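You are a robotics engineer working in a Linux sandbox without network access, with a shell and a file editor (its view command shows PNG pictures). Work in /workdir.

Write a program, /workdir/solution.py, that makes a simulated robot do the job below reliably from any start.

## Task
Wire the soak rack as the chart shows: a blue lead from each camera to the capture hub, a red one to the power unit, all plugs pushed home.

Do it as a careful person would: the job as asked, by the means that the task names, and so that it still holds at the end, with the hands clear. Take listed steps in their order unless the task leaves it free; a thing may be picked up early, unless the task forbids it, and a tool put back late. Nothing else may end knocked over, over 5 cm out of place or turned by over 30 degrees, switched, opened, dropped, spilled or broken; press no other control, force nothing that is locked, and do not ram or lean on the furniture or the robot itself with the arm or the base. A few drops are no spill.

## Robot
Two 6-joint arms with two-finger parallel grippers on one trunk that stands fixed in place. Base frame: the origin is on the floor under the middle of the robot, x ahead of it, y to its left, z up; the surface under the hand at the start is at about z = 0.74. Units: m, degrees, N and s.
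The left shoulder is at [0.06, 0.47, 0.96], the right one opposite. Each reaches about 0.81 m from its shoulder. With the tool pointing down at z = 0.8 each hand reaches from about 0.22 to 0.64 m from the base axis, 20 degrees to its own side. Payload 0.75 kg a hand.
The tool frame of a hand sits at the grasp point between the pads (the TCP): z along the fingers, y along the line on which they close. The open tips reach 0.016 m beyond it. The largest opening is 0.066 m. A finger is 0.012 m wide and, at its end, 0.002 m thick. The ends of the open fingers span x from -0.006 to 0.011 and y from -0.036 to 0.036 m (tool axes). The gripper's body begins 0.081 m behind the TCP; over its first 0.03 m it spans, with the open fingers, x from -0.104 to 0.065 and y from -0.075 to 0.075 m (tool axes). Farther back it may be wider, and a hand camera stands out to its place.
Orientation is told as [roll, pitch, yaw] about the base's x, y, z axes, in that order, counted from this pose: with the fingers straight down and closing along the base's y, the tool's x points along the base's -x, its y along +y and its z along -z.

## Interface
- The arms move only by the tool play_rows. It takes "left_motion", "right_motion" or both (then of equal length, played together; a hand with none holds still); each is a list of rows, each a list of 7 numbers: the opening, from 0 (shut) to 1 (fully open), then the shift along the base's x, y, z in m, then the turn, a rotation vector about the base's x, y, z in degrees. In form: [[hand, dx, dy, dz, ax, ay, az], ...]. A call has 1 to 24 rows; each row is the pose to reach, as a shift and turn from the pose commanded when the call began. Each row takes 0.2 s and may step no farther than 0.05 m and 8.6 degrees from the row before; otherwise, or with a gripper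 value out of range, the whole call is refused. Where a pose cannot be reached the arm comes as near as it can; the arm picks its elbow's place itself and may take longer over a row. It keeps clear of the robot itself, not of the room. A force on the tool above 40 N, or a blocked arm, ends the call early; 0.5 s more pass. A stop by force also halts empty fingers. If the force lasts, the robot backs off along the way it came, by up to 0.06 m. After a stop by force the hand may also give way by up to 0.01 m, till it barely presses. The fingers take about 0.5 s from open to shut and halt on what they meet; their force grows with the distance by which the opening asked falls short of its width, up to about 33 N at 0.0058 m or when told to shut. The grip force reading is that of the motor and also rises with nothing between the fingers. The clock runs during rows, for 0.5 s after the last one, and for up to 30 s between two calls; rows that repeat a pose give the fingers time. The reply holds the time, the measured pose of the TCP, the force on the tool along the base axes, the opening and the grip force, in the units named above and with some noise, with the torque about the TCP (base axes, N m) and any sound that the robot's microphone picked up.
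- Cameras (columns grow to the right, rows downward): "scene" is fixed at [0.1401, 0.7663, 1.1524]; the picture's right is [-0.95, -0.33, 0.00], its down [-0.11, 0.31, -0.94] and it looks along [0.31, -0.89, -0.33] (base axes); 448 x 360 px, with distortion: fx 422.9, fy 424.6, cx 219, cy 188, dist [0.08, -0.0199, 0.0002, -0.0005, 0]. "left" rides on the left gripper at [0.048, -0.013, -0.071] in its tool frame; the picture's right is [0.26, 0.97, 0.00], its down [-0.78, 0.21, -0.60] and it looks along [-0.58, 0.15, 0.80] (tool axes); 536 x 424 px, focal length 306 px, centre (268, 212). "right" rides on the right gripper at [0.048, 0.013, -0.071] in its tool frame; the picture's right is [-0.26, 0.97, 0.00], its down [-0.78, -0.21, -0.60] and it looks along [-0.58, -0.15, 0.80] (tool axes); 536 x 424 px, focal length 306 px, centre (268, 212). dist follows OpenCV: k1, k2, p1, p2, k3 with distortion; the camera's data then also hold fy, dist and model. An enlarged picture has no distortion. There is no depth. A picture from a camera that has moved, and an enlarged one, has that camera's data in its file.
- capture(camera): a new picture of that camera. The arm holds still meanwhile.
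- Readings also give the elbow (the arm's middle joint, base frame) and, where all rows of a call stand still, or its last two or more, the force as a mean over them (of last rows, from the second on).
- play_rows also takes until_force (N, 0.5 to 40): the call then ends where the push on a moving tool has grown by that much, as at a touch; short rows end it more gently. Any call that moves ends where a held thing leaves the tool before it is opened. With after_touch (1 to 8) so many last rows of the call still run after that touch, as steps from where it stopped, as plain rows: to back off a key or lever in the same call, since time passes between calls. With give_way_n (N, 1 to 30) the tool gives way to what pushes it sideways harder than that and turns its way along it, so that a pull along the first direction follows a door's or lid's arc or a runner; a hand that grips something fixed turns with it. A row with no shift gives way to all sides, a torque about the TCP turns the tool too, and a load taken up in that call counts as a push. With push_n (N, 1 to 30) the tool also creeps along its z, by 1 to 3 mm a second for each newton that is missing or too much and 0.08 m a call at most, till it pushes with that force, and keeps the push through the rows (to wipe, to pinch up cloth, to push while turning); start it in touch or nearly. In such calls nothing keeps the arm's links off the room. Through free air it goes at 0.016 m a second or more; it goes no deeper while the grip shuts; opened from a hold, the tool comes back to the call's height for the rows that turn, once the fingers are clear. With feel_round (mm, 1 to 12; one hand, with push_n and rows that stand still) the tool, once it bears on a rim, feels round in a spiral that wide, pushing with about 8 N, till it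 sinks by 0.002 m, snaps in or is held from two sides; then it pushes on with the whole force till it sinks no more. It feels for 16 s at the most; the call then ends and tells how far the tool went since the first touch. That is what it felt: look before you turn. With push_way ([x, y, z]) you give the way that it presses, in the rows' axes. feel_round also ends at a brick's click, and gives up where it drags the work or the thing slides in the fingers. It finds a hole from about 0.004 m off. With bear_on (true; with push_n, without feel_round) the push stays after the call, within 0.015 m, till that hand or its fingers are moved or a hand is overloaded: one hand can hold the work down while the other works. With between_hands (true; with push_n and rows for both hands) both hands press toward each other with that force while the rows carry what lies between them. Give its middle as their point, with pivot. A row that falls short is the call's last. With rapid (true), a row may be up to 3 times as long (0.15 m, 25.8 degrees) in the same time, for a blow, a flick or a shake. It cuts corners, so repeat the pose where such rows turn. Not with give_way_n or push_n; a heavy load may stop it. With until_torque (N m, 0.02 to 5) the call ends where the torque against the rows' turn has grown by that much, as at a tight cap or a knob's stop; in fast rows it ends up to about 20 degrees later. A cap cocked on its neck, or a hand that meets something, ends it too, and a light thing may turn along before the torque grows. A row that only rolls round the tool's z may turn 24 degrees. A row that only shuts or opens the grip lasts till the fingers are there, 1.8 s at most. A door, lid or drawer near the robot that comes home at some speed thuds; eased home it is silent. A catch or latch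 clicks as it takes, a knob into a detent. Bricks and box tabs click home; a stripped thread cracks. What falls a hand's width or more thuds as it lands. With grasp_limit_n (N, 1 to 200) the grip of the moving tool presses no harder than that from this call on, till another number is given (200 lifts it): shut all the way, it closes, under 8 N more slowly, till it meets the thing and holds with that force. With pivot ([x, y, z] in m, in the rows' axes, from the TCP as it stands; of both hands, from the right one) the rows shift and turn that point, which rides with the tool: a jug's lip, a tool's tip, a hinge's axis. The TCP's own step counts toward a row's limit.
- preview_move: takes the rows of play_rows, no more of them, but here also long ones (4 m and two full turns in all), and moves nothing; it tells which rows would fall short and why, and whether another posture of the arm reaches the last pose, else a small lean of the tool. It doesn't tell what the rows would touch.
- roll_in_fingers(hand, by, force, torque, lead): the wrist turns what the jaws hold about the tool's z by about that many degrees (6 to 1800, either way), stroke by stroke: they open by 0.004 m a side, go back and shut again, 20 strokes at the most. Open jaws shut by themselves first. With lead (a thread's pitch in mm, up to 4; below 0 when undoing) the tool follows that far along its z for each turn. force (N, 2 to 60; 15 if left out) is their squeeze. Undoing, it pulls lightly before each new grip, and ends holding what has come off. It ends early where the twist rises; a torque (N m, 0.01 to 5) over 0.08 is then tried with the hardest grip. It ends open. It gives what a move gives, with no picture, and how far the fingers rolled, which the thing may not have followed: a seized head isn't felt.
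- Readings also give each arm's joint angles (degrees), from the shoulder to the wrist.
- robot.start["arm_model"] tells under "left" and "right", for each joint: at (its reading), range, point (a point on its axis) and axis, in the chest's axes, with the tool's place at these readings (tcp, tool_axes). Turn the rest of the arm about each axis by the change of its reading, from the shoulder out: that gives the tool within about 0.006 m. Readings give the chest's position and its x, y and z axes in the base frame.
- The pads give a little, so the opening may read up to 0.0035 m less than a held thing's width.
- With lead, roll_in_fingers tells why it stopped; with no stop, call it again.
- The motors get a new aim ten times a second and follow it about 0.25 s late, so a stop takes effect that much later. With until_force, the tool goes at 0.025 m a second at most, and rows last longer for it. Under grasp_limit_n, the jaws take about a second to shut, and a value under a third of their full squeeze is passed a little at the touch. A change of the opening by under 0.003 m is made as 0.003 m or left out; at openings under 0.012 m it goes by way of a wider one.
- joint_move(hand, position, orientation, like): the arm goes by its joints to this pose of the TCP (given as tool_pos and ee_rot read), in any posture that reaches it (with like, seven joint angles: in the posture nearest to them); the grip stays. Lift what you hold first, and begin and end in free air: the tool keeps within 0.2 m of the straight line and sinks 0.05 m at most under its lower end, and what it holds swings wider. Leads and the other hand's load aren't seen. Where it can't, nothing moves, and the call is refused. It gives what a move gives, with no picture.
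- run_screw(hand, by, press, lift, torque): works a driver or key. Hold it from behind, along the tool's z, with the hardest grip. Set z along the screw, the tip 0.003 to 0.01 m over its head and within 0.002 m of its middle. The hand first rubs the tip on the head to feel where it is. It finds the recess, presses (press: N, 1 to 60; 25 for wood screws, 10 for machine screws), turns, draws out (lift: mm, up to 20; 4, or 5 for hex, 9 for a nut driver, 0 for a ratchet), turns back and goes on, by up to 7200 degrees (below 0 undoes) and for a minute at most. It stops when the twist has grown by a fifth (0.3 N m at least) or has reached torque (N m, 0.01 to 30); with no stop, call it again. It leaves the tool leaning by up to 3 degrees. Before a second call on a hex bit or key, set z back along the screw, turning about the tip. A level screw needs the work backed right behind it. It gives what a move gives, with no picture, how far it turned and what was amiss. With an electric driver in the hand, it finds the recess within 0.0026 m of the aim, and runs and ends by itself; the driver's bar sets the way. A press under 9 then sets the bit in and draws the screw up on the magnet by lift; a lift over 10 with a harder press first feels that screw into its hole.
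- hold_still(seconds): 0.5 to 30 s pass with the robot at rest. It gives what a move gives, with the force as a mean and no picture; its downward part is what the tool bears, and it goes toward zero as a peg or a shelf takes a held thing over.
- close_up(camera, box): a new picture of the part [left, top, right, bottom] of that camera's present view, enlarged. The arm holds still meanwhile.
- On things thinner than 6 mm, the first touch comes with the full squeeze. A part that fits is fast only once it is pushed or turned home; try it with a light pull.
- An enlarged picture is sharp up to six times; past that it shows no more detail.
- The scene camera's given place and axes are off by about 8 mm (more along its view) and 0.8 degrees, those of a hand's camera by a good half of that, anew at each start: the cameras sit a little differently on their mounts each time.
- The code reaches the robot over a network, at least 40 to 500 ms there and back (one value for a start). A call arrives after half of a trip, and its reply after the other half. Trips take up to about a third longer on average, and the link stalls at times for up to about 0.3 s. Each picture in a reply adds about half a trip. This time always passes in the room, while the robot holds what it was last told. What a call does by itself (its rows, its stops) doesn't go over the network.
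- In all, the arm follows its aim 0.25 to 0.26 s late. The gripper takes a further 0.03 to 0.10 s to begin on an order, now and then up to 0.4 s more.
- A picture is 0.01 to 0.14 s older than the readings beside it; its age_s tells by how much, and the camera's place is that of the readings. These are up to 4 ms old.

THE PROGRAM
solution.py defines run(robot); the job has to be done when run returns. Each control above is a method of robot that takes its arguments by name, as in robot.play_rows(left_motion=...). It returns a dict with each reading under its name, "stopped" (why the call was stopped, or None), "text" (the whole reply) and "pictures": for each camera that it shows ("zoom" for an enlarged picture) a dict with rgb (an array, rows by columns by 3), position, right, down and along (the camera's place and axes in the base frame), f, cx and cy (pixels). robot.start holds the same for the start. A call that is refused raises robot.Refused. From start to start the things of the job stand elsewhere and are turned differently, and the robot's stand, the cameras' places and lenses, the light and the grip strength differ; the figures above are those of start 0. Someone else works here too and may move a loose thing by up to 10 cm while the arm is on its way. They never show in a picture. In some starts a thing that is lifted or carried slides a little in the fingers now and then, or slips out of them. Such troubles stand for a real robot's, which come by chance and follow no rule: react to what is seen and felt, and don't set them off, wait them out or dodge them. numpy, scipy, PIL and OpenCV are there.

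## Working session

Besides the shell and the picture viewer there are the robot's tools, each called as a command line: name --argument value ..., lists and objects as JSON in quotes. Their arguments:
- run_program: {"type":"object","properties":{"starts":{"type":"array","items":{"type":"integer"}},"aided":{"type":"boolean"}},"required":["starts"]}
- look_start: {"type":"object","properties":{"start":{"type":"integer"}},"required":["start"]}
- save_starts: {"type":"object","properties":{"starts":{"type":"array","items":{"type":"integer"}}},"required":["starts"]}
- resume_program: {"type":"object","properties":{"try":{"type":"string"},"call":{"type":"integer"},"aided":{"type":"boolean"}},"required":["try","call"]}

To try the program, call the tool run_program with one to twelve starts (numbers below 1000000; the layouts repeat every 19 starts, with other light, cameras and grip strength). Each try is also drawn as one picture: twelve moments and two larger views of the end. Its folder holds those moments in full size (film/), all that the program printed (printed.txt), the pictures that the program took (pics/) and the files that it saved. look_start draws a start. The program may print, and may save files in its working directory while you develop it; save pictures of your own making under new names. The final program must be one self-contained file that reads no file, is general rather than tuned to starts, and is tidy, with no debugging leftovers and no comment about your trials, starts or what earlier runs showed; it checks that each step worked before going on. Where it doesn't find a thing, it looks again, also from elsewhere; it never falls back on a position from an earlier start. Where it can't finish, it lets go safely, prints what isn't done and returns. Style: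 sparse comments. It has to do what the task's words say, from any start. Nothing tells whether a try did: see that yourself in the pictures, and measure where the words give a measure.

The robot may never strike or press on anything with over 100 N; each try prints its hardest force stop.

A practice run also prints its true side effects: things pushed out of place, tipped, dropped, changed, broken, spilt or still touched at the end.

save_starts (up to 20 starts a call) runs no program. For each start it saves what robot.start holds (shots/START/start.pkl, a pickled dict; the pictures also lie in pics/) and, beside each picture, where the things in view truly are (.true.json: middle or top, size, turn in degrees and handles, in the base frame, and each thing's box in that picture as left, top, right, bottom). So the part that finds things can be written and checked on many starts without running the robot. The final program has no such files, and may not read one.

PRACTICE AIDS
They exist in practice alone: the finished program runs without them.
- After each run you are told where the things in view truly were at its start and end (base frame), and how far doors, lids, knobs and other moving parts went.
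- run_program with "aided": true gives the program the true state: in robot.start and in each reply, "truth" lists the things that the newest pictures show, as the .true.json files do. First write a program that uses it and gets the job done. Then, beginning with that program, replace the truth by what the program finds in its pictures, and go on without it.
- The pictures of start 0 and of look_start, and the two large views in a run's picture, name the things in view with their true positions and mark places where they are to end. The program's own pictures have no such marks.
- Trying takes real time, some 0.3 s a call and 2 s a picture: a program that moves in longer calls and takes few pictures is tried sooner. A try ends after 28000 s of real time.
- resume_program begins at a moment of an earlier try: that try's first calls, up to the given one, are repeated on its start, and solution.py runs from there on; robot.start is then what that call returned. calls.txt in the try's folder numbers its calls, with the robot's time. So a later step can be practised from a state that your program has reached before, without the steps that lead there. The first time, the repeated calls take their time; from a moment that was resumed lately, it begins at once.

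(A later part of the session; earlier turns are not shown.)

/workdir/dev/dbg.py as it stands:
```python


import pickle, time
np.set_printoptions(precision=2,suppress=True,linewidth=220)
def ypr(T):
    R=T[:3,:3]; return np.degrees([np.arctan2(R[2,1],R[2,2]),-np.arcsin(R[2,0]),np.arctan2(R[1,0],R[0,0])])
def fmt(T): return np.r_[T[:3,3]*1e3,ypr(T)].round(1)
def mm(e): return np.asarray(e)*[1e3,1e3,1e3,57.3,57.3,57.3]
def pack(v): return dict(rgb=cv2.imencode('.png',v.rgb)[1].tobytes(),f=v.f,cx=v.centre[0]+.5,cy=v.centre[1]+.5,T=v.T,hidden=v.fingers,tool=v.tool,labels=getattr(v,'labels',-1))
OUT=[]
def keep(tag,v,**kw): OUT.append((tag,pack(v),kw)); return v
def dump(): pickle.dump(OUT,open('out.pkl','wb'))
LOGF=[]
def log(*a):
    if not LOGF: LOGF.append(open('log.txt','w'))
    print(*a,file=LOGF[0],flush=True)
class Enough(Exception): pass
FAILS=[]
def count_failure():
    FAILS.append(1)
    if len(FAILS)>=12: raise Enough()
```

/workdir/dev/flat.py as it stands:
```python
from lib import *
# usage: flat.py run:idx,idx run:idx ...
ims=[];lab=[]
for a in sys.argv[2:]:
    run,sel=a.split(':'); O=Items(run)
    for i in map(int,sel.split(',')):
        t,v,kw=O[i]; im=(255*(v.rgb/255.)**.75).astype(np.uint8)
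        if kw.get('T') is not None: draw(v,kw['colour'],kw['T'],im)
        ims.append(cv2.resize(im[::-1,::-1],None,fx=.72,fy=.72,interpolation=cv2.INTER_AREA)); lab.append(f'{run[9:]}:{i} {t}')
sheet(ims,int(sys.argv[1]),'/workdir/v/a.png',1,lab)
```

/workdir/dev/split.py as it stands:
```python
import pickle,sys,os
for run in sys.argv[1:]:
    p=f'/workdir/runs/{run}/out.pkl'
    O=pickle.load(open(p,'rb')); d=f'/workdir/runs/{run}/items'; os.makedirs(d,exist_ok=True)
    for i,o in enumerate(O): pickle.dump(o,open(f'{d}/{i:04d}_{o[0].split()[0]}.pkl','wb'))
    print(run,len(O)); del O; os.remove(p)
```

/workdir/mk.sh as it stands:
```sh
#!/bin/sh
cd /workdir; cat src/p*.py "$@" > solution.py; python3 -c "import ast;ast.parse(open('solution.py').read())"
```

resume_program --try "019_start8" --call 972

```text
start 8: the program ran to its end; ended at 1776 s after 171 calls; force stops 0; side effects: none; picture: runs/020_start8/film.png
truly, at the start (base frame, m): data lead middle [0.338, 0.394, 0.742]; data plug middle [0.453, 0.372, 0.745], turned -113.0 degrees; data plug middle [0.434, 0.328, 0.745], turned -113.0 degrees; data lead middle [0.36, 0.221, 0.742]; data plug middle [0.469, 0.261, 0.745], turned -82.0 degrees; data plug middle [0.476, 0.213, 0.745], turned -82.0 degrees; data lead middle [0.355, 0.148, 0.742]; data plug middle [0.47, 0.167, 0.745], turned -93.0 degrees; data plug middle [0.468, 0.119, 0.745], turned -93.0 degrees; data lead middle [0.321, 0.075, 0.742]; data plug middle [0.437, 0.08, 0.745], turned -99.0 degrees; data plug middle [0.429, 0.033, 0.745], turned -99.0 degrees; power lead middle [0.353, -0.101, 0.742]; power plug middle [0.451, -0.038, 0.746], turned -73.0 degrees; power plug middle [0.468, -0.082,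 0.746], turned -70.0 degrees; power lead middle [0.342, -0.121, 0.745]
truly, at the end (base frame, m): data lead middle [0.408, 0.159, 0.755]; data plug middle [0.519, 0.213, 0.772], turned -90.0 degrees; data plug middle [0.519, 0.112, 0.772], turned -90.0 degrees; data lead middle [0.424, 0.163, 0.755]; data plug middle [0.519, 0.281, 0.772], turned -90.0 degrees; data plug middle [0.519, 0.042, 0.772], turned -90.0 degrees; data lead middle [0.436, 0.113, 0.756]; data plug middle [0.519, 0.247, 0.772], turned -90.0 degrees; data plug middle [0.519, -0.028, 0.772], turned -90.0 degrees; data lead middle [0.435, 0.041, 0.754]; data plug middle [0.519, 0.179, 0.772], turned -90.0 degrees; data plug middle [0.519, -0.098, 0.772], turned -90.0 degrees; power lead middle [0.436, -0.058, 0.753]; power plug middle [0.519, 0.078, 0.772], turned -90.0 degrees; power plug middle [0.519, -0.199, 0.772], turned -91.0 degrees; power lead middle [0.434, -0.128, 0.756]
Trouble with the red plug: the fingers closed to 0 mm
[np.True_, np.True_, np.True_, np.True_, np.True_, np.True_, np.True_, np.True_, np.True_, np.True_, np.True_, np.True_, np.True_, np.True_, np.True_, np.True_]
```

```bash
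cd /workdir/dev; python3 split.py 020_start8; grep -vE "step" ../runs/020_start8/log.txt | cut -c1-170 | head -90; python3 flat.py 4 020_start8:0,1,2,3,4,5,6,7,8,9,10,11,12,13,14,15
```

```text
020_start8 29
      anchor left [-0.04  0.98  0.93  0.01 -0.07 -0.01] None
      anchor right [-0.02 -0.04  1.07 -0.1  -0.33 -0.  ] None
== red plug [-149.3 -229.7    6.     0.    -0.   -79. ] t 1593.4 pic 0
  leaning [-143.2 -214.5    7.9    4.4   50.5  -57.3] 0.86 0.1
  close [-143.2 -214.5    7.9    4.4   50.5  -57.3] 0.86 False
  room -1.8 -0.6 0
  plan False
  relay right -20 0 0 True [-171. -240.    6.    0.   -0.    0.]
  grip -42 16 -0.6
  hover [-1.1 -1.   0.6 -0.6 -0.5 -2.1] 0.92
  at [-0.44  0.63  0.19  0.24 -0.09 -0.07] 0
  closed 0.0
  FAILED the fingers closed to 0 mm
== red plug [-142.1 -219.1    6.     0.    -0.   -60.8] t 1622.0 pic 3
  moved red plug [-142.1 -219.1    6.     0.    -0.   -60.8] [-117.8 -220.7    6.2    0.1    0.5   36.1] 0.89
  close [-118.2 -220.3    7.4    2.1    5.7   34.6] 0.91 True
  room -1.8 9.6 1
  plan ('right', np.float64(-16.29835254362525))
  grip -12 26 -1.8
  hover [-0.6 -0.2 -0.7  0.3  7.1 -2.9] 0.94
  at [-0.16  0.58  0.34  0.11  0.1   0.09] 0.0
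  closed 0.0105
  held [ 1.1  0.3 -0.4  0.   1.2 -0.1] 0.96 labels 2 play [ 0.    0.01  0.01 -0.    0.02 -0.01] tip in plug [-13.51  -0.3   -3.86]
  lined [25.21 -0.79 -0.52  0.19 -1.17  0.17] 14
    push 3 [ 3.82  2.13 -0.15] [-0.01 -0.03 -0.24] [-13.0, -9.1, 4.1] False
    push 6.5 [5.88 2.13 0.01] [-0.34 -0.18  0.23] [-20.6, -11.4, 6.3] False
    push 10 [ 6.7   2.1  -0.18] [-0.33 -0.3   0.6 ] [-23.8, -8.6, 7.3] False
       ['heard: snap']
    push 14 [10.36  2.18  0.11] [-0.55 -0.08  0.21] [-18.4, -1.2, 4.2] True
    push 10 [10.52  2.23 -0.03] [-0.46 -0.17  0.15] [-26.3, -11.8, 5.8] True
    slack [10.28  2.04 -0.17]
  home [ 1.   0.1  0.2 -0.1 -0.1 -0.3] 0.99
== red plug [-170.3 -357.     6.     0.    -0.   -40. ] t 1677.2 pic 8
  close [-171.6 -359.5    4.8   -3.1   -1.5  -58.2] 0.99 True
  room 20.7 1.7014117173470118e+38 0
  plan ('right', np.float64(-23.520325604928793))
  grip -14 26 20.7
  hover [ 0.  -0.2  1.5 -1.7  1.3 -0.1] 1.0
  at [-0.89 -0.1  -0.19 -0.13 -0.01 -0.08] 0.0
  closed 0.0105
  held [-1.   0.5  0.5  0.   0.1  0. ] 0.88 labels 3 play [ 0.01  0.   -0.01 -0.01 -0.02 -0.02] tip in plug [-12.68  -0.49  -3.43]
  lined [27.77 -1.06  0.3   0.14 -0.21 -0.28] 14
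    push 3 [3.26 2.27 0.27] [-0.19 -0.12  0.01] [-14.8, -6.4, 3.3] False
    push 6.5 [5.19 2.17 0.  ] [-0.29 -0.13  0.07] [-17.2, -4.7, 4.0] False
    push 10 [6.87 2.36 0.19] [-0.66  0.02  0.61] [-17.0, -0.5, 3.5] False
       ['heard: snap']
    push 14 [10.81  2.44  0.15] [-0.79  0.17 -0.04] [-21.9, -4.4, 2.0] True
    push 10 [10.98  2.46 -0.09] [-0.6  -0.05  0.22] [-25.1, -8.7, 3.2] True
    slack [10.81  2.37 -0.06]
  home [ 0.7 -0.   0.3  0.  -0.2 -0.1] 1.0
  home [ 0.5 -0.  -0.1 -0.1 -0.1 -1.7] 1.0
  home [ 0.7 -0.1 -0.1  0.1 -0.1 -0.4] 1.0
  home [ 0.6 -0.2 -0.1  0.  -0.1 -0.1] 1.0
  home [ 0.6 -0.1 -0.2 -0.1 -0.1 -0.8] 1.0
  home [ 0.8 -0.1  0.   0.2 -0.1 -0.1] 0.99
  home [ 0.3 -0.  -0.   1.3  0.1 -0.1] 0.99
  home [ 0.7  0.   0.3  0.2 -0.3  0.1] 0.98
  home [ 0.2 -0.3  0.   0.7  0.1  0.1] 1.0
  home [ 0.7  0.   0.2 -0.1 -0.1 -0.3] 0.98
  home [ 0.3  0.  -0.  -1.2  0.1 -0.3] 0.99
  home [ 0.6 -0.1  0.2 -0.2 -0.2  0.1] 0.99
  home [ 0.3  0.1 -0.3  0.3  0.1 -0.1] 0.98
  home [ 0.1  0.1 -0.3  0.6  0.   0.1] 0.98
  home [ 0.1 -0.  -0.3  0.1  0.   0. ] 0.98
  home [ 0.2  0.  -0.2 -0.3  0.   0.2] 0.98
  home [ 0.1 -0.  -0.2 -0.4  0.   0. ] 0.97
```

View /workdir/v/a.png

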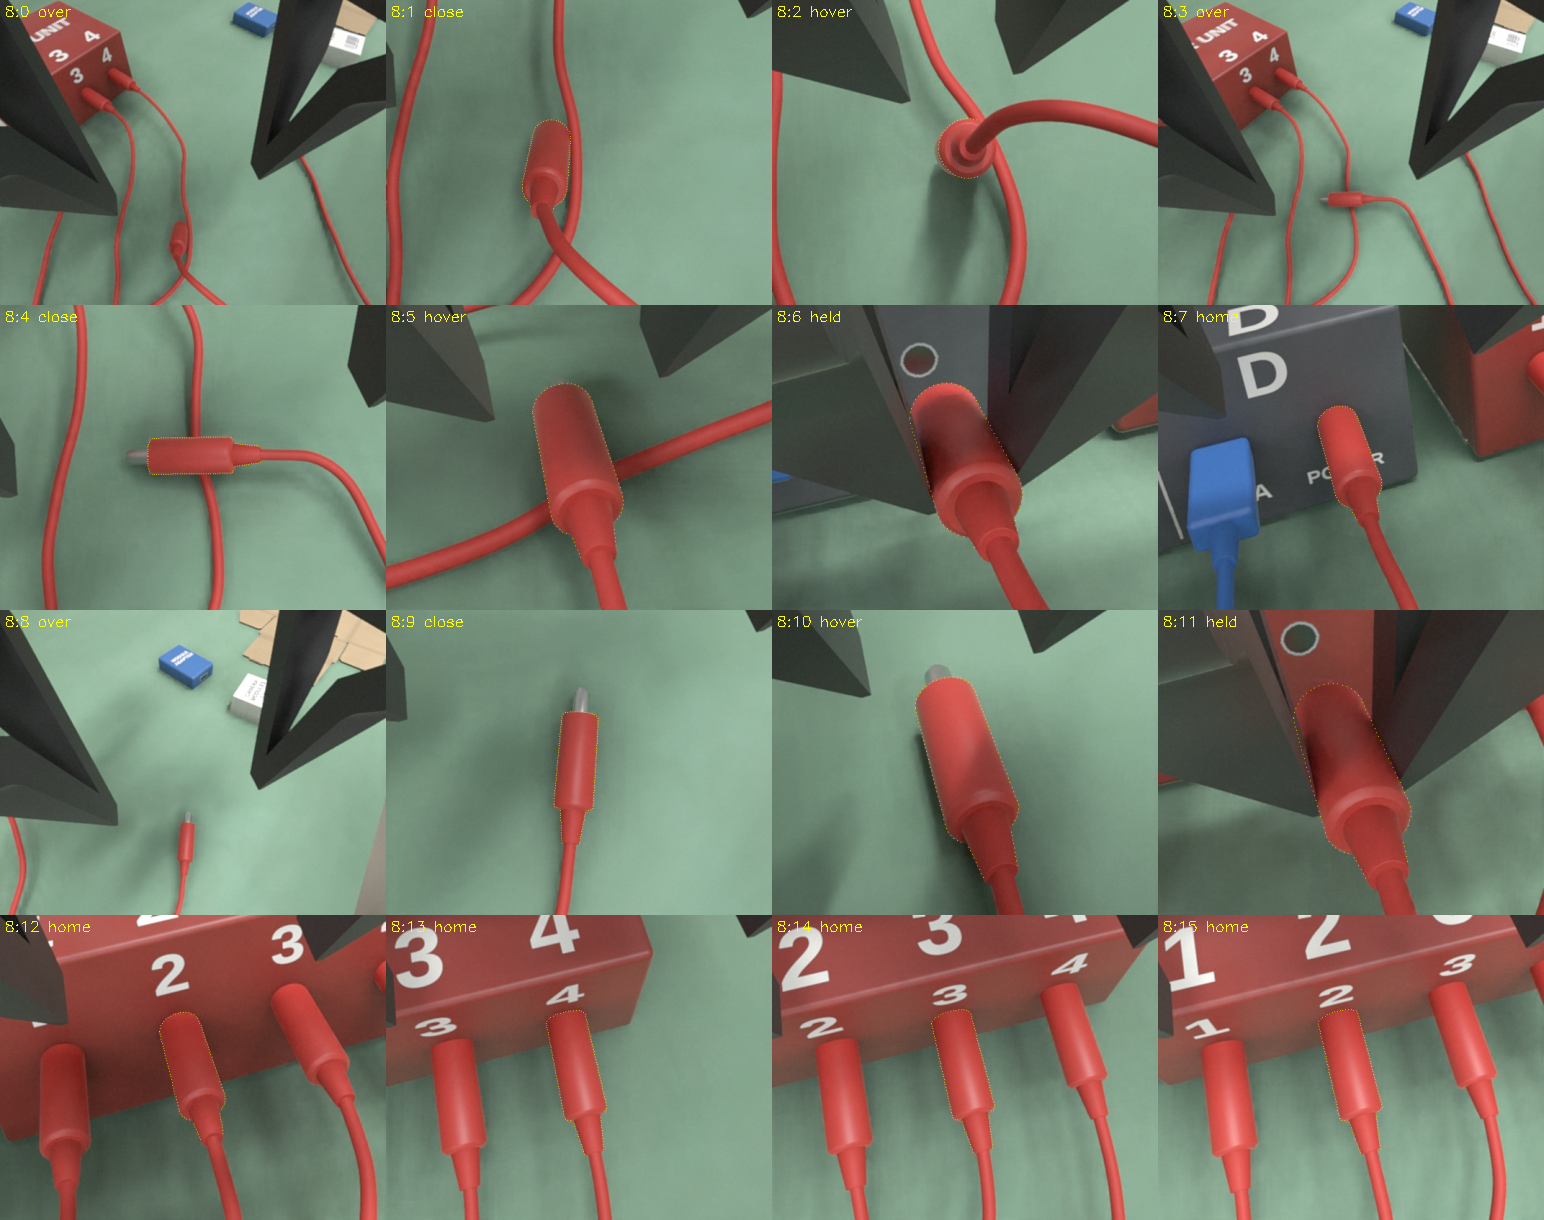

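```bash
cd /workdir; ./mk.sh dev/dbg.py
```

```text
(no output)
```

run_program --starts '[19,20,21,22,23,24,25,28,32,33]'

```text
start 19: the program ran to its end; ended at 2084 s after 1103 calls; force stops 2, the hardest at 40 N; side effects: none; picture: runs/021_start19/film.png
truly, at the start (base frame, m): data lead middle [0.278, 0.262, 0.742]; data plug middle [0.39, 0.294, 0.745], turned -85.0 degrees; data plug middle [0.393, 0.246, 0.745], turned -86.0 degrees; data lead middle [0.304, 0.198, 0.743]; data plug middle [0.42, 0.201, 0.745], turned -100.0 degrees; data plug middle [0.412, 0.154, 0.745], turned -101.0 degrees; data lead middle [0.298, 0.092, 0.742]; data plug middle [0.414, 0.105, 0.745], turned -96.0 degrees; data plug middle [0.409, 0.057, 0.745], turned -96.0 degrees; data lead middle [0.352, -0.014, 0.742]; data plug middle [0.464, 0.018, 0.745], turned -86.0 degrees; data plug middle [0.467, -0.03, 0.745], turned -86.0 degrees; power lead middle [0.311, -0.1, 0.742]; power plug middle [0.426, -0.081, 0.746], turned -92.0 degrees; power plug middle [0.424, -0.128, 0.746], turned -92.0 degrees; power lead middle [0.289, -0.199, 0.742]
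truly, at the end (base frame, m): data lead middle [0.408, 0.109, 0.756]; data plug middle [0.519, 0.163, 0.772], turned -90.0 degrees; data plug middle [0.519, 0.062, 0.772], turned -90.0 degrees; data lead middle [0.426, 0.115, 0.756]; data plug middle [0.519, 0.231, 0.772], turned -90.0 degrees; data plug middle [0.519, -0.008, 0.772], turned -90.0 degrees; data lead middle [0.435, 0.061, 0.755]; data plug middle [0.519, 0.197, 0.772], turned -90.0 degrees; data plug middle [0.519, -0.078, 0.772], turned -90.0 degrees; data lead middle [0.435, -0.008, 0.753]; data plug middle [0.519, 0.129, 0.772], turned -90.0 degrees; data plug middle [0.519, -0.148, 0.772], turned -90.0 degrees; power lead middle [0.436, -0.109, 0.753]; power plug middle [0.519, 0.028, 0.772], turned -90.0 degrees; power plug middle [0.519, -0.249, 0.772], turned -90.0 degrees; power lead middle [0.434, -0.178, 0.755]
All the plugs are home.

start 20: the program ran to its end; ended at 1972 s after 1236 calls; force stops 1, the hardest at 40 N; side effects: none; picture: runs/021_start20/film.png
truly, at the start (base frame, m): data lead middle [0.308, 0.276, 0.742]; data plug middle [0.397, 0.351, 0.745], turned -62.0 degrees; data plug middle [0.419, 0.308, 0.745], turned -62.0 degrees; data lead middle [0.307, 0.203, 0.744]; data plug middle [0.42, 0.239, 0.745], turned -80.0 degrees; data plug middle [0.42, 0.194, 0.745], turned -84.0 degrees; data lead middle [0.336, 0.153, 0.743]; data plug middle [0.453, 0.15, 0.745], turned -101.0 degrees; data plug middle [0.44, 0.103, 0.745], turned -104.0 degrees; data lead middle [0.345, 0.025, 0.742]; data plug middle [0.457, 0.055, 0.745], turned -87.0 degrees; data plug middle [0.46, 0.007, 0.745], turned -87.0 degrees; power lead middle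 [0.307, -0.053, 0.742]; power plug middle [0.422, -0.035, 0.746], turned -93.0 degrees; power plug middle [0.419, -0.083, 0.746], turned -93.0 degrees; power lead middle [0.366, -0.118, 0.742]
truly, at the end (base frame, m): data lead middle [0.408, 0.159, 0.756]; data plug middle [0.519, 0.213, 0.772], turned -90.0 degrees; data plug middle [0.519, 0.112, 0.772], turned -90.0 degrees; data lead middle [0.424, 0.162, 0.756]; data plug middle [0.519, 0.281, 0.772], turned -90.0 degrees; data plug middle [0.519, 0.042, 0.772], turned -90.0 degrees; data lead middle [0.431, 0.107, 0.755]; data plug middle [0.518, 0.245, 0.772], turned -83.0 degrees; data plug middle [0.519, -0.028, 0.772], turned -90.0 degrees; data lead middle [0.436, 0.042, 0.753]; data plug middle [0.519, 0.179, 0.772], turned -90.0 degrees; data plug middle [0.519, -0.098, 0.772], turned -90.0 degrees; power lead middle [0.435, -0.06, 0.754]; power plug middle [0.519, 0.078, 0.772], turned -90.0 degrees; power plug middle [0.519, -0.199, 0.772], turned -90.0 degrees; power lead middle [0.434, -0.13, 0.759]
All the plugs are home.

start 21: the program ran to its end; ended at 1954 s after 1128 calls; force stops 0; side effects: none; picture: runs/021_start21/film.png
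truly, at the start (base frame, m): data lead middle [0.354, 0.384, 0.742]; data plug middle [0.456, 0.44, 0.745], turned -73.0 degrees; data plug middle [0.47, 0.394, 0.745], turned -73.0 degrees; data lead middle [0.277, 0.203, 0.742]; data plug middle [0.389, 0.235, 0.745], turned -85.0 degrees; data plug middle [0.392, 0.19, 0.746], turned -87.0 degrees; data lead middle [0.364, 0.226, 0.743]; data plug middle [0.474, 0.252, 0.745], turned -83.0 degrees; data plug middle [0.48, 0.204, 0.745], turned -83.0 degrees; data lead middle [0.351, 0.159, 0.743]; data plug middle [0.467, 0.154, 0.745], turned -105.0 degrees; data plug middle [0.455, 0.107, 0.745], turned -105.0 degrees; power lead middle [0.349, 0.067, 0.742]; power plug middle [0.465, 0.056, 0.746], turned -108.0 degrees; power plug middle [0.451, 0.01, 0.746], turned -108.0 degrees; power lead middle [0.363, -0.023, 0.742]
truly, at the end (base frame, m): data lead middle [0.408, 0.259, 0.756]; data plug middle [0.519, 0.313, 0.772], turned -90.0 degrees; data plug middle [0.519, 0.212, 0.772], turned -90.0 degrees; data lead middle [0.444, 0.216, 0.758]; data plug middle [0.519, 0.347, 0.772], turned -90.0 degrees; data plug middle [0.519, 0.072, 0.772], turned -90.0 degrees; data lead middle [0.424, 0.264, 0.756]; data plug middle [0.519, 0.381, 0.772], turned -90.0 degrees; data plug middle [0.519, 0.142, 0.772], turned -90.0 degrees; data lead middle [0.435, 0.143, 0.755]; data plug middle [0.519, 0.279, 0.772], turned -90.0 degrees; data plug middle [0.519, 0.002, 0.772], turned -90.0 degrees; power lead middle [0.435, 0.039, 0.753]; power plug middle [0.519, 0.178, 0.772], turned -90.0 degrees; power lead middle [0.434, -0.032, 0.754]; power plug middle [0.519, 0.108, 0.772], turned -90.0 degrees
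Trouble with the blue plug for camera C: it could not be made out in the fingers
Trouble with the blue plug for camera C: the fingers closed to 17 mm
All the plugs are home.

start 22: the program ran to its end; ended at 47 s after 21 calls; force stops 0; side effects: none; picture: runs/021_start22/film.png
truly, at the start (base frame, m): data lead middle [0.384, 0.301, 0.742]; data plug middle [0.495, 0.335, 0.745], turned -85.0 degrees; data plug middle [0.499, 0.287, 0.745], turned -85.0 degrees; data lead middle [0.374, 0.225, 0.742]; data plug middle [0.49, 0.229, 0.745], turned -100.0 degrees; data plug middle [0.482, 0.182, 0.745], turned -100.0 degrees; data lead middle [0.297, 0.104, 0.743]; data plug middle [0.418, 0.087, 0.745], turned -110.0 degrees; data plug middle [0.39, 0.043, 0.745], turned -106.0 degrees; data lead middle [0.364, 0.049, 0.742]; data plug middle [0.48, 0.039, 0.745], turned -107.0 degrees; data plug middle [0.466, -0.007, 0.745], turned -107.0 degrees; power lead middle [0.357, -0.121, 0.743]; power plug middle [0.459, -0.065, 0.746], turned -71.0 degrees; power plug middle [0.472, -0.109, 0.746], turned -79.0 degrees; power lead middle [0.336, -0.178, 0.743]
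truly, at the end (base frame, m): data lead middle [0.384, 0.301, 0.742]; data plug middle [0.495, 0.335, 0.745], turned -85.0 degrees; data plug middle [0.499, 0.287, 0.745], turned -85.0 degrees; data lead middle [0.374, 0.225, 0.742]; data plug middle [0.49, 0.229, 0.745], turned -100.0 degrees; data plug middle [0.482, 0.182, 0.745], turned -100.0 degrees; data lead middle [0.297, 0.104, 0.743]; data plug middle [0.418, 0.087, 0.745], turned -110.0 degrees; data plug middle [0.39, 0.043, 0.745], turned -106.0 degrees; data lead middle [0.364, 0.049, 0.742]; data plug middle [0.48, 0.039, 0.745], turned -107.0 degrees; data plug middle [0.466, -0.007, 0.745], turned -107.0 degrees; power lead middle [0.357, -0.121, 0.743]; power plug middle [0.459, -0.065, 0.746], turned -71.0 degrees; power plug middle [0.472, -0.109, 0.746], turned -79.0 degrees; power lead middle [0.336, -0.178, 0.743]
Stopping: a pose is out of the right arm's reach
Not done: all the wiring

start 23: the program ran to its end; ended at 3441 s after 1964 calls; force stops 0; side effects: none; picture: runs/021_start23/film.png
truly, at the start (base frame, m): data lead middle [0.365, 0.395, 0.744]; data plug middle [0.476, 0.441, 0.745], turned -81.0 degrees; data plug middle [0.477, 0.392, 0.745], turned -77.0 degrees; data lead middle [0.353, 0.372, 0.743]; data plug middle [0.467, 0.347, 0.745], turned -112.0 degrees; data plug middle [0.447, 0.304, 0.745], turned -114.0 degrees; data lead middle [0.308, 0.222, 0.743]; data plug middle [0.423, 0.242, 0.745], turned -91.0 degrees; data plug middle [0.42, 0.196, 0.745], turned -93.0 degrees; data lead middle [0.329, 0.162, 0.743]; data plug middle [0.444, 0.152, 0.745], turned -105.0 degrees; data plug middle [0.432, 0.106, 0.745], turned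 -108.0 degrees; power lead middle [0.371, 0.03, 0.742]; power plug middle [0.482, 0.065, 0.746], turned -85.0 degrees; power plug middle [0.487, 0.017, 0.746], turned -85.0 degrees; power lead middle [0.302, -0.019, 0.745]
truly, at the end (base frame, m): data lead middle [0.381, 0.305, 0.752]; data plug middle [0.519, 0.313, 0.772], turned 90.0 degrees; data plug middle [0.392, 0.391, 0.749], turned -178.0 degrees; data lead middle [0.424, 0.264, 0.756]; data plug middle [0.519, 0.381, 0.772], turned -90.0 degrees; data plug middle [0.519, 0.142, 0.772], turned -90.0 degrees; data lead middle [0.434, 0.21, 0.755]; data plug middle [0.519, 0.347, 0.772], turned -90.0 degrees; data plug middle [0.519, 0.072, 0.772], turned -90.0 degrees; data lead middle [0.435, 0.143, 0.757]; data plug middle [0.519, 0.279, 0.772], turned -90.0 degrees; data plug middle [0.519, 0.002, 0.772], turned -90.0 degrees; power lead middle [0.435, 0.041, 0.754]; power plug middle [0.519, 0.178, 0.772], turned -89.0 degrees; power plug middle [0.519, -0.099, 0.772], turned -91.0 degrees; power lead middle [0.461, -0.027, 0.762]
Trouble with the blue plug for camera A: it was not found
Trouble with the blue plug for hub port 3: a pose is out of the left arm's reach
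Not done: blue plug for camera A

start 24: the program ran to its end; ended at 58 s after 21 calls; force stops 0; side effects: none; picture: runs/021_start24/film.png
truly, at the start (base frame, m): data lead middle [0.269, 0.266, 0.742]; data plug middle [0.385, 0.251, 0.745], turned -109.0 degrees; data plug middle [0.369, 0.206, 0.745], turned -109.0 degrees; data lead middle [0.372, 0.105, 0.743]; data plug middle [0.477, 0.154, 0.745], turned -75.0 degrees; data plug middle [0.489, 0.108, 0.745], turned -76.0 degrees; data lead middle [0.367, 0.044, 0.742]; data plug middle [0.481, 0.064, 0.745], turned -88.0 degrees; data plug middle [0.48, 0.017, 0.745], turned -94.0 degrees; data lead middle [0.352, -0.082, 0.742]; data plug middle [0.463, -0.045, 0.745], turned -84.0 degrees; data plug middle [0.468, -0.093, 0.745], turned -84.0 degrees; power lead middle [0.341, -0.189, 0.742]; power plug middle [0.449, -0.141, 0.746], turned -74.0 degrees; power plug middle [0.453, -0.186, 0.746], turned -91.0 degrees; power lead middle [0.301, -0.247, 0.743]
truly, at the end (base frame, m): data lead middle [0.269, 0.266, 0.742]; data plug middle [0.385, 0.251, 0.745], turned -109.0 degrees; data plug middle [0.369, 0.206, 0.745], turned -109.0 degrees; data lead middle [0.372, 0.105, 0.743]; data plug middle [0.477, 0.154, 0.745], turned -75.0 degrees; data plug middle [0.489, 0.108, 0.745], turned -76.0 degrees; data lead middle [0.367, 0.044, 0.742]; data plug middle [0.481, 0.064, 0.745], turned -88.0 degrees; data plug middle [0.48, 0.017, 0.745], turned -94.0 degrees; data lead middle [0.352, -0.082, 0.742]; data plug middle [0.463, -0.045, 0.745], turned -84.0 degrees; data plug middle [0.468, -0.093, 0.745], turned -84.0 degrees; power lead middle [0.341,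 -0.189, 0.742]; power plug middle [0.449, -0.141, 0.746], turned -74.0 degrees; power plug middle [0.453, -0.186, 0.746], turned -91.0 degrees; power lead middle [0.301, -0.247, 0.743]
Stopping: a pose is out of the right arm's reach
Not done: all the wiring

start 25: the program ran to its end; ended at 1750 s after 1141 calls; force stops 1, the hardest at 40 N; side effects: none; picture: runs/021_start25/film.png
truly, at the start (base frame, m): data lead middle [0.388, 0.276, 0.744]; data plug middle [0.493, 0.328, 0.745], turned -74.0 degrees; data plug middle [0.504, 0.281, 0.745], turned -76.0 degrees; data lead middle [0.359, 0.248, 0.742]; data plug middle [0.47, 0.212, 0.745], turned -117.0 degrees; data plug middle [0.445, 0.171, 0.745], turned -115.0 degrees; data lead middle [0.297, 0.057, 0.743]; data plug middle [0.4, 0.113, 0.745], turned -73.0 degrees; data plug middle [0.412, 0.066, 0.745], turned -71.0 degrees; data lead middle [0.367, 0.025, 0.744]; data plug middle [0.484, 0.047, 0.745], turned -91.0 degrees; data plug middle [0.478, 0.0, 0.745], turned -96.0 degrees; power lead middle [0.36, -0.046, 0.745]; power plug middle [0.473, -0.067, 0.746], turned -112.0 degrees; power plug middle [0.457, -0.112, 0.746], turned -113.0 degrees; power lead middle [0.273, -0.163, 0.742]
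truly, at the end (base frame, m): data lead middle [0.408, 0.11, 0.757]; data plug middle [0.519, 0.163, 0.772], turned -90.0 degrees; data plug middle [0.519, 0.062, 0.772], turned -90.0 degrees; data lead middle [0.426, 0.115, 0.758]; data plug middle [0.519, 0.231, 0.772], turned -90.0 degrees; data plug middle [0.519, -0.008, 0.772], turned -90.0 degrees; data lead middle [0.437, 0.057, 0.753]; data plug middle [0.519, 0.197, 0.772], turned -90.0 degrees; data plug middle [0.519, -0.078, 0.772], turned -90.0 degrees; data lead middle [0.449, -0.018, 0.758]; data plug middle [0.519, 0.129, 0.772], turned -90.0 degrees; data plug middle [0.519, -0.148, 0.772], turned -90.0 degrees; power lead middle [0.46, -0.092, 0.763]; power plug middle [0.519, 0.028, 0.772], turned -89.0 degrees; power plug middle [0.519, -0.249, 0.772], turned -91.0 degrees; power lead middle [0.434, -0.176, 0.759]
All the plugs are home.

start 28: the program ran to its end; ended at 1817 s after 1119 calls; force stops 2, the hardest at 40 N; side effects: none; picture: runs/021_start28/film.png
truly, at the start (base frame, m): data lead middle [0.331, 0.314, 0.742]; data plug middle [0.438, 0.36, 0.745], turned -79.0 degrees; data plug middle [0.447, 0.313, 0.745], turned -79.0 degrees; data lead middle [0.363, 0.228, 0.742]; data plug middle [0.472, 0.269, 0.745], turned -81.0 degrees; data plug middle [0.479, 0.221, 0.745], turned -81.0 degrees; data lead middle [0.349, 0.134, 0.742]; data plug middle [0.46, 0.167, 0.745], turned -85.0 degrees; data plug middle [0.464, 0.12, 0.745], turned -85.0 degrees; data lead middle [0.37, 0.009, 0.743]; data plug middle [0.467, 0.075, 0.745], turned -67.0 degrees; data plug middle [0.484, 0.03, 0.745], turned -69.0 degrees; power lead middle [0.374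, -0.062, 0.743]; power plug middle [0.489, -0.049, 0.746], turned -90.0 degrees; power plug middle [0.487, -0.097, 0.746], turned -97.0 degrees; power lead middle [0.329, -0.192, 0.742]
truly, at the end (base frame, m): data lead middle [0.408, 0.159, 0.756]; data plug middle [0.519, 0.213, 0.772], turned -90.0 degrees; data plug middle [0.519, 0.112, 0.772], turned -90.0 degrees; data lead middle [0.424, 0.162, 0.756]; data plug middle [0.519, 0.281, 0.772], turned -90.0 degrees; data plug middle [0.519, 0.042, 0.772], turned -90.0 degrees; data lead middle [0.436, 0.112, 0.755]; data plug middle [0.519, 0.247, 0.772], turned -90.0 degrees; data plug middle [0.519, -0.028, 0.772], turned -90.0 degrees; data lead middle [0.441, 0.045, 0.752]; data plug middle [0.519, 0.179, 0.772], turned -90.0 degrees; data plug middle [0.519, -0.098, 0.772], turned -90.0 degrees; power lead middle [0.469, -0.05, 0.76]; power plug middle [0.519, -0.199, 0.772], turned 89.0 degrees; power plug middle [0.519, 0.078, 0.772], turned -91.0 degrees; power lead middle [0.433, -0.129, 0.755]
All the plugs are home.

start 32: the program ran to its end; ended at 2645 s after 1535 calls; force stops 1, the hardest at 40 N; side effects: none; picture: runs/021_start32/film.png
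truly, at the start (base frame, m): data lead middle [0.336, 0.365, 0.742]; data plug middle [0.449, 0.388, 0.745], turned -87.0 degrees; data plug middle [0.451, 0.34, 0.745], turned -93.0 degrees; data lead middle [0.363, 0.289, 0.742]; data plug middle [0.474, 0.26, 0.745], turned -115.0 degrees; data plug middle [0.456, 0.216, 0.745], turned -117.0 degrees; data lead middle [0.273, 0.048, 0.742]; data plug middle [0.382, 0.089, 0.745], turned -82.0 degrees; data plug middle [0.389, 0.041, 0.745], turned -82.0 degrees; data lead middle [0.349, 0.026, 0.743]; data plug middle [0.461, 0.044, 0.745], turned -92.0 degrees; data plug middle [0.46, -0.004, 0.745], turned -92.0 degrees; power lead middle [0.364, -0.051, 0.742]; power plug middle [0.48, -0.042, 0.746], turned -98.0 degrees; power plug middle [0.474, -0.09, 0.746], turned -98.0 degrees; power lead middle [0.355, -0.125, 0.742]
truly, at the end (base frame, m): data lead middle [0.408, 0.161, 0.756]; data plug middle [0.519, 0.213, 0.772], turned -90.0 degrees; data plug middle [0.519, 0.112, 0.772], turned -90.0 degrees; data lead middle [0.424, 0.162, 0.756]; data plug middle [0.519, 0.281, 0.772], turned -90.0 degrees; data plug middle [0.519, 0.042, 0.772], turned -90.0 degrees; data lead middle [0.401, 0.102, 0.753]; data plug middle [0.519, 0.247, 0.772], turned -90.0 degrees; data plug middle [0.362, -0.029, 0.749], turned 110.0 degrees; data lead middle [0.434, 0.043, 0.754]; data plug middle [0.519, 0.179, 0.772], turned -90.0 degrees; data plug middle [0.519, -0.098, 0.772], turned -90.0 degrees; power lead middle [0.434, -0.065, 0.755]; power plug middle [0.519, 0.078, 0.772], turned -90.0 degrees; power plug middle [0.519, -0.199, 0.772], turned -90.0 degrees; power lead middle [0.433, -0.129, 0.756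]
Trouble with the blue plug for camera C: the fingers closed to 8 mm
Trouble with the blue plug for camera C: the fingers closed to 17 mm
Not done: blue plug for camera C

start 33: the program ran to its end; ended at 1816 s after 1173 calls; force stops 0; side effects: none; picture: runs/021_start33/film.png
truly, at the start (base frame, m): data lead middle [0.379, 0.209, 0.742]; data plug middle [0.492, 0.236, 0.745], turned -88.0 degrees; data plug middle [0.493, 0.188, 0.745], turned -88.0 degrees; data lead middle [0.31, 0.084, 0.742]; data plug middle [0.388, 0.167, 0.745], turned -67.0 degrees; data plug middle [0.42, 0.128, 0.745], turned -59.0 degrees; data lead middle [0.309, 0.056, 0.745]; data plug middle [0.427, 0.07, 0.745], turned -96.0 degrees; data plug middle [0.417, 0.022, 0.745], turned -93.0 degrees; data lead middle [0.335, -0.049, 0.742]; data plug middle [0.446, -0.014, 0.745], turned -84.0 degrees; data plug middle [0.45, -0.062, 0.745], turned -84.0 degrees; power lead middle [0.373, -0.123, 0.742]; power plug middle [0.488, -0.136, 0.746], turned -108.0 degrees; power plug middle [0.473, -0.182, 0.746], turned -108.0 degrees; power lead middle [0.263, -0.199, 0.742]
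truly, at the end (base frame, m): data lead middle [0.408, 0.059, 0.756]; data plug middle [0.519, 0.113, 0.772], turned -90.0 degrees; data plug middle [0.519, 0.012, 0.772], turned -90.0 degrees; data lead middle [0.425, 0.064, 0.756]; data plug middle [0.519, 0.181, 0.772], turned -90.0 degrees; data plug middle [0.519, -0.058, 0.772], turned -90.0 degrees; data lead middle [0.434, 0.008, 0.755]; data plug middle [0.519, 0.147, 0.772], turned -90.0 degrees; data plug middle [0.519, -0.128, 0.772], turned -90.0 degrees; data lead middle [0.435, -0.059, 0.754]; data plug middle [0.519, 0.079, 0.772], turned -90.0 degrees; data plug middle [0.519, -0.198, 0.772], turned -90.0 degrees; power lead middle [0.434, -0.162, 0.755]; power plug middle [0.519, -0.022, 0.772], turned -90.0 degrees; power plug middle [0.519, -0.299, 0.772], turned -90.0 degrees; power lead middle [0.433, -0.228, 0.756]
All the plugs are home.
```

```bash
cd /workdir/dev; python3 split.py 021_start{19,20,21,22,23,24,25,28,32,33}; for s in 22 24; do cat ../runs/021_start$s/log.txt ../runs/021_start$s/calls.txt; ls ../runs/021_start$s/pics; done
```

```text
021_start19 198
021_start20 254
021_start21 214
021_start22 0
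021_start23 423
021_start24 0
021_start25 205
021_start28 219
021_start32 290
021_start33 201
      anchor left [ 0.12  0.84  0.9  -0.15 -0.14 -0.13] None
      anchor right [ 0.34  0.98  0.96 -0.44 -0.37  0.47] None
1 3.4 s play_rows
2 4.2 s joint_move
3 8.0 s play_rows
4 8.8 s joint_move
5 12.4 s play_rows
6 12.5 s capture
7 15.3 s capture
8 18.7 s play_rows
9 18.8 s capture
10 22.1 s play_rows
11 22.2 s capture
12 26.3 s play_rows
13 26.4 s capture
14 30.7 s play_rows
15 30.8 s capture
16 34.9 s play_rows
17 38.3 s play_rows
18 38.3 s capture
19 42.3 s play_rows
20 43.5 s play_rows
21 46.9 s play_rows
000_left.json
000_left.png
000_right.json
000_right.png
000_scene.json
000_scene.png
007_left.json
007_left.png
008_left.json
008_left.png
011_left.json
011_left.png
014_left.json
014_left.png
016_left.json
016_left.png
019_left.json
019_left.png
023_right.json
023_right.png
      anchor left [ 0.27  1.07  0.86 -0.22 -0.12  0.03] None
      anchor right [ 0.44  0.96  0.6  -0.4  -0.11  0.45] None
1 4.2 s play_rows
2 5.5 s joint_move
3 9.4 s play_rows
4 10.6 s joint_move
5 14.5 s play_rows
6 15.0 s capture
7 18.6 s capture
8 22.7 s play_rows
9 23.3 s capture
10 27.4 s play_rows
11 27.9 s capture
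12 32.7 s play_rows
13 33.3 s capture
14 38.2 s play_rows
15 38.7 s capture
16 43.6 s play_rows
17 47.5 s play_rows
18 48.1 s capture
19 52.6 s play_rows
20 54.3 s play_rows
21 58.1 s play_rows
000_left.json
000_left.png
000_right.json
000_right.png
000_scene.json
000_scene.png
008_left.json
008_left.png
009_left.json
009_left.png
012_left.json
012_left.png
015_left.json
015_left.png
018_left.json
018_left.png
021_left.json
021_left.png
025_right.json
025_right.png
```

```bash
cd /workdir/runs; grep -vE "step|push " 021_start23/log.txt | sed -n '/== blue plug for camera A/,$p' | grep -E "==|FAIL|relay|close|plan|room|leaning|moved" | cut -c1-150 | head -130
```

```text
== blue plug for camera A [-170.8  307.7    4.4    0.8    0.8   -1. ] t 1792.5 pic 176
  leaning [-168.5  265.1   13.8  106.8   80.9  -69.7] 0.78 0.0
  close [-170.8  307.7    4.4    0.8    0.8   -1. ] 0.0 False
  moved blue plug for camera A [-170.8  307.7    4.4    0.8    0.8   -1. ] [-162.7  273.2    4.8    0.     0.5   95.2] 0.6
  moved blue plug for hub port 3 [-166.1  353.6    4.6   -0.2    0.4    3.9] [-136.3  284.     4.5   -0.3    1.1   67. ] 0.76
  close [-163.1  272.7    5.     0.1    0.1   94.5] 0.97 True
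  room -4.1 -1.4 0
  plan False
  relay left -10 0 0 True [-186.  255.    5.    0.   -0.    0.]
  closed 0.0023
== blue plug for camera A [-186.  255.    5.    0.   -0.    0.] t 1897.0 pic 194
  close [-186.1  262.5    7.6  -57.6    0.4    1.9] 0.99 True
  room 2.1 -1.5 0
  plan False
  relay left -10 0 0 False [-156.  255.    5.    0.   -0.    0.]
  closed 0.0085
== blue plug for camera A [-156.  255.    5.    0.   -0.    0.] t 1932.1 pic 197
  close [-156.4  253.5    6.   -82.4    1.    -2.1] 0.95 False
  room 21.0 5.1 0
  plan False
  relay left -20 0 0 False [-126.  270.    5.    0.   -0.    0.]
  closed 0.0085
== blue plug for camera A [-126.  270.    5.    0.   -0.    0.] t 1967.5 pic 200
  close [-128.3  269.1    6.4  -78.9    0.1   -2.7] 0.96 False
  close [-128.2  269.2    5.8  -78.9    1.1   -2.6] 0.95 False
  close [-128.3  269.     6.   -78.8    0.6   -2.6] 0.95 False
  close [-128.2  269.1    5.9  -78.8    0.7   -2.6] 0.95 False
  close [-128.1  269.1    5.7  -78.8    1.4   -2.5] 0.95 False
  moved blue plug for camera A [-126.8  266.8    4.7   -0.4   -0.3   -2. ] [-137.4  112.9    4.9    0.3   -0.   -90.4] 0.52
  leaning [-139.1  128.2   18.7  103.1   34.6  -44. ] 0.26 0.26
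  close [-137.4  135.5    5.    -4.8   -0.4   89.2] 0.26 False
  FAILED it was not found
== blue plug for camera A [-137.4  112.9    4.9    0.3   -0.   -90.4] t 2088.3 pic 236
  leaning [-157.3  140.5   21.    51.5  -19.4  -73.3] 0.51 0.23
  close [-137.1  136.5    5.1   -1.6   -0.8   88.9] 0.23 False
  moved blue plug for camera A [-137.4  112.9    4.9    0.3   -0.   -90.4] [-220.   255.9    4.9    0.4    0.2 -123.4] 0.57
  leaning [-197.6  289.1    2.2   89.4    3.2   63.5] 1.0 0.22
  close [-197.6  289.1    2.2   89.4    3.2   63.5] 1.0 False
  room 5.5 13.4 0
  plan False
  relay left -10 0 0 False [-171.  300.    5.    0.   -0.    0.]
  closed 0.0085
== blue plug for camera A [-171.  300.    5.    0.   -0.    0.] t 2230.9 pic 265
  leaning [-176.1  312.6    6.8   83.3   -0.9   50.4] 0.92 0.06
  close [-176.1  312.6    6.8   83.3   -0.9   50.4] 0.92 False
  room 14.2 9.0 0
  plan False
  relay left -10 0 0 False [-141.  300.    5.    0.   -0.    0.]
  closed 0.0085
== blue plug for hub port 3 [-125.7  273.6    4.2   -1.2    1.3   -1.5] t 2267.4 pic 268
  leaning [-128.3  266.8    7.4  -75.1    0.2   -6.9] 0.95 0.7
  close [-128.3  266.8    7.4  -75.1    0.2   -6.9] 0.95 False
  room 14.0 4.6 0
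  plan False
  relay left -10 0 0 False [-126.  345.    5.    0.   -0.    0.]
  closed 0.0085
== blue plug for hub port 3 [-126.  345.    5.    0.   -0.    0.] t 2305.0 pic 271
  close [-124.4  345.8    6.6  -80.5    0.1    4.3] 0.97 False
  room 13.8 11.0 0
  plan False
  relay left -10 0 0 False [-112.3  290.9    5.     0.    -0.    25. ]
  closed 0.0085
== blue plug for hub port 3 [-112.3  290.9    5.     0.    -0.    25. ] t 2338.2 pic 274
  close [-111.4  287.2    4.2   95.8    3.4    7.9] 0.97 False
  room 10.9 5.8 0
  plan False
  relay left -10 0 0 False [-111.  345.    5.    0.   -0.    0.]
  closed 0.0085
== blue plug for hub port 3 [-111.  345.    5.    0.   -0.    0.] t 2373.2 pic 277
  close [-112.1  342.7    5.6   90.     0.9    3.4] 0.97 False
  room 17.6 16.0 0
  plan False
  relay left -10 0 0 False [-141.  360.    5.    0.   -0.    0.]
  closed 0.0085
== blue plug for hub port 3 [-141.  360.    5.    0.   -0.    0.] t 2405.1 pic 280
  close [-141.3  363.     8.6   87.6   -3.7   14.8] 0.91 False
  room 10.2 5.0 0
  plan False
  relay left -10 0 0 False [-111.  345.    5.    0.   -0.    0.]
  closed 0.0085
== blue plug for hub port 3 [-111.  345.    5.    0.   -0.    0.] t 2438.9 pic 283
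  close [-111.1  344.8    7.1  -82.3   -2.1   -2.7] 0.96 False
  room 20.3 22.5 0
  plan False
  relay left -20 0 0 False [-112.3  290.9    5.     0.    -0.    25. ]
  closed 0.0085
== blue plug for camera A [-141.  300.    5.    0.   -0.    0.] t 2524.0 pic 300
  leaning [-141.   315.6    4.9   90.9    3.2   23.5] 0.98 0.17
  close [-141.   315.6    4.9   90.9    3.2   23.5] 0.98 False
  room 5.1 6.0 0
  plan False
  relay left -10 0 0 False [-141.  345.    5.    0.   -0.    0.]
  closed 0.0085
== blue plug for camera A [-141.  345.    5.    0.   -0.    0.] t 2567.7 pic 303
  leaning [-145.4  352.3    4.9   88.3    3.3   40. ] 0.99 0.06
  close [-145.4  352.3    4.9   88.3    3.3   40. ] 0.99 False
  room 20.9 28.2 0
  plan False
  relay left -10 0 0 False [-111.  345.    5.    0.   -0.    0.]
  closed 0.0085
== blue plug for camera A [-111.  345.    5.    0.   -0.    0.] t 2604.7 pic 306
  leaning [-116.1  351.3    2.1   89.2    6.1   34.1] 1.0 0.06
  close [-116.1  351.3    2.1   89.2    6.1   34.1] 1.0 False
  room 20.9 27.2 0
  plan False
  relay left -10 0 0 False [-141.  360.    5.    0.   -0.    0.]
  closed 0.0085
== blue plug for camera A [-141.  360.    5.    0.   -0.    0.] t 2639.3 pic 309
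  leaning [-147.3  370.4    4.4   88.4    3.8   43.2] 0.99 0.06
  close [-147.3  370.4    4.4   88.4    3.8   43.2] 0.99 False
  room 20.9 1.7014117173470118e+38 0
  plan False
  relay left -10 0 0 False [-111.  360.    5.    0.   -0.    0.]
  closed 0.0085
== blue plug for camera A [-111.  360.    5.    0.   -0.    0.] t 2676.1 pic 312
  leaning [-118.1  367.     1.5   89.1    6.7   37.5] 1.0 0.06
  close [-118.1  367.     1.5   89.1    6.7   37.5] 1.0 False
  room 20.9 1.7014117173470118e+38 0
  plan False
  relay left -20 0 0 False [-111.  315.    5.    0.   -0.    0.]
  closed 0.0085
== blue plug for camera A [-111.  315.    5.    0.   -0.    0.] t 2715.2 pic 315
  close [-111.   317.4    4.5  -88.4    3.    10.2] 1.0 False
  room 4.9 7.0 0
  plan False
  relay left -10 0 0 False [-111.  345.    5.    0.   -0.    0.]
  closed 0.0085
== blue plug for hub port 3 [-112.3  290.9    5.     0.    -0.    25. ] t 2751.4 pic 318
  leaning [-111.8  283.1    6.    91.5   -0.1  -11.6] 0.96 0.1
  close [-111.8  283.1    6.    91.5   -0.1  -11.6] 0.96 False
```

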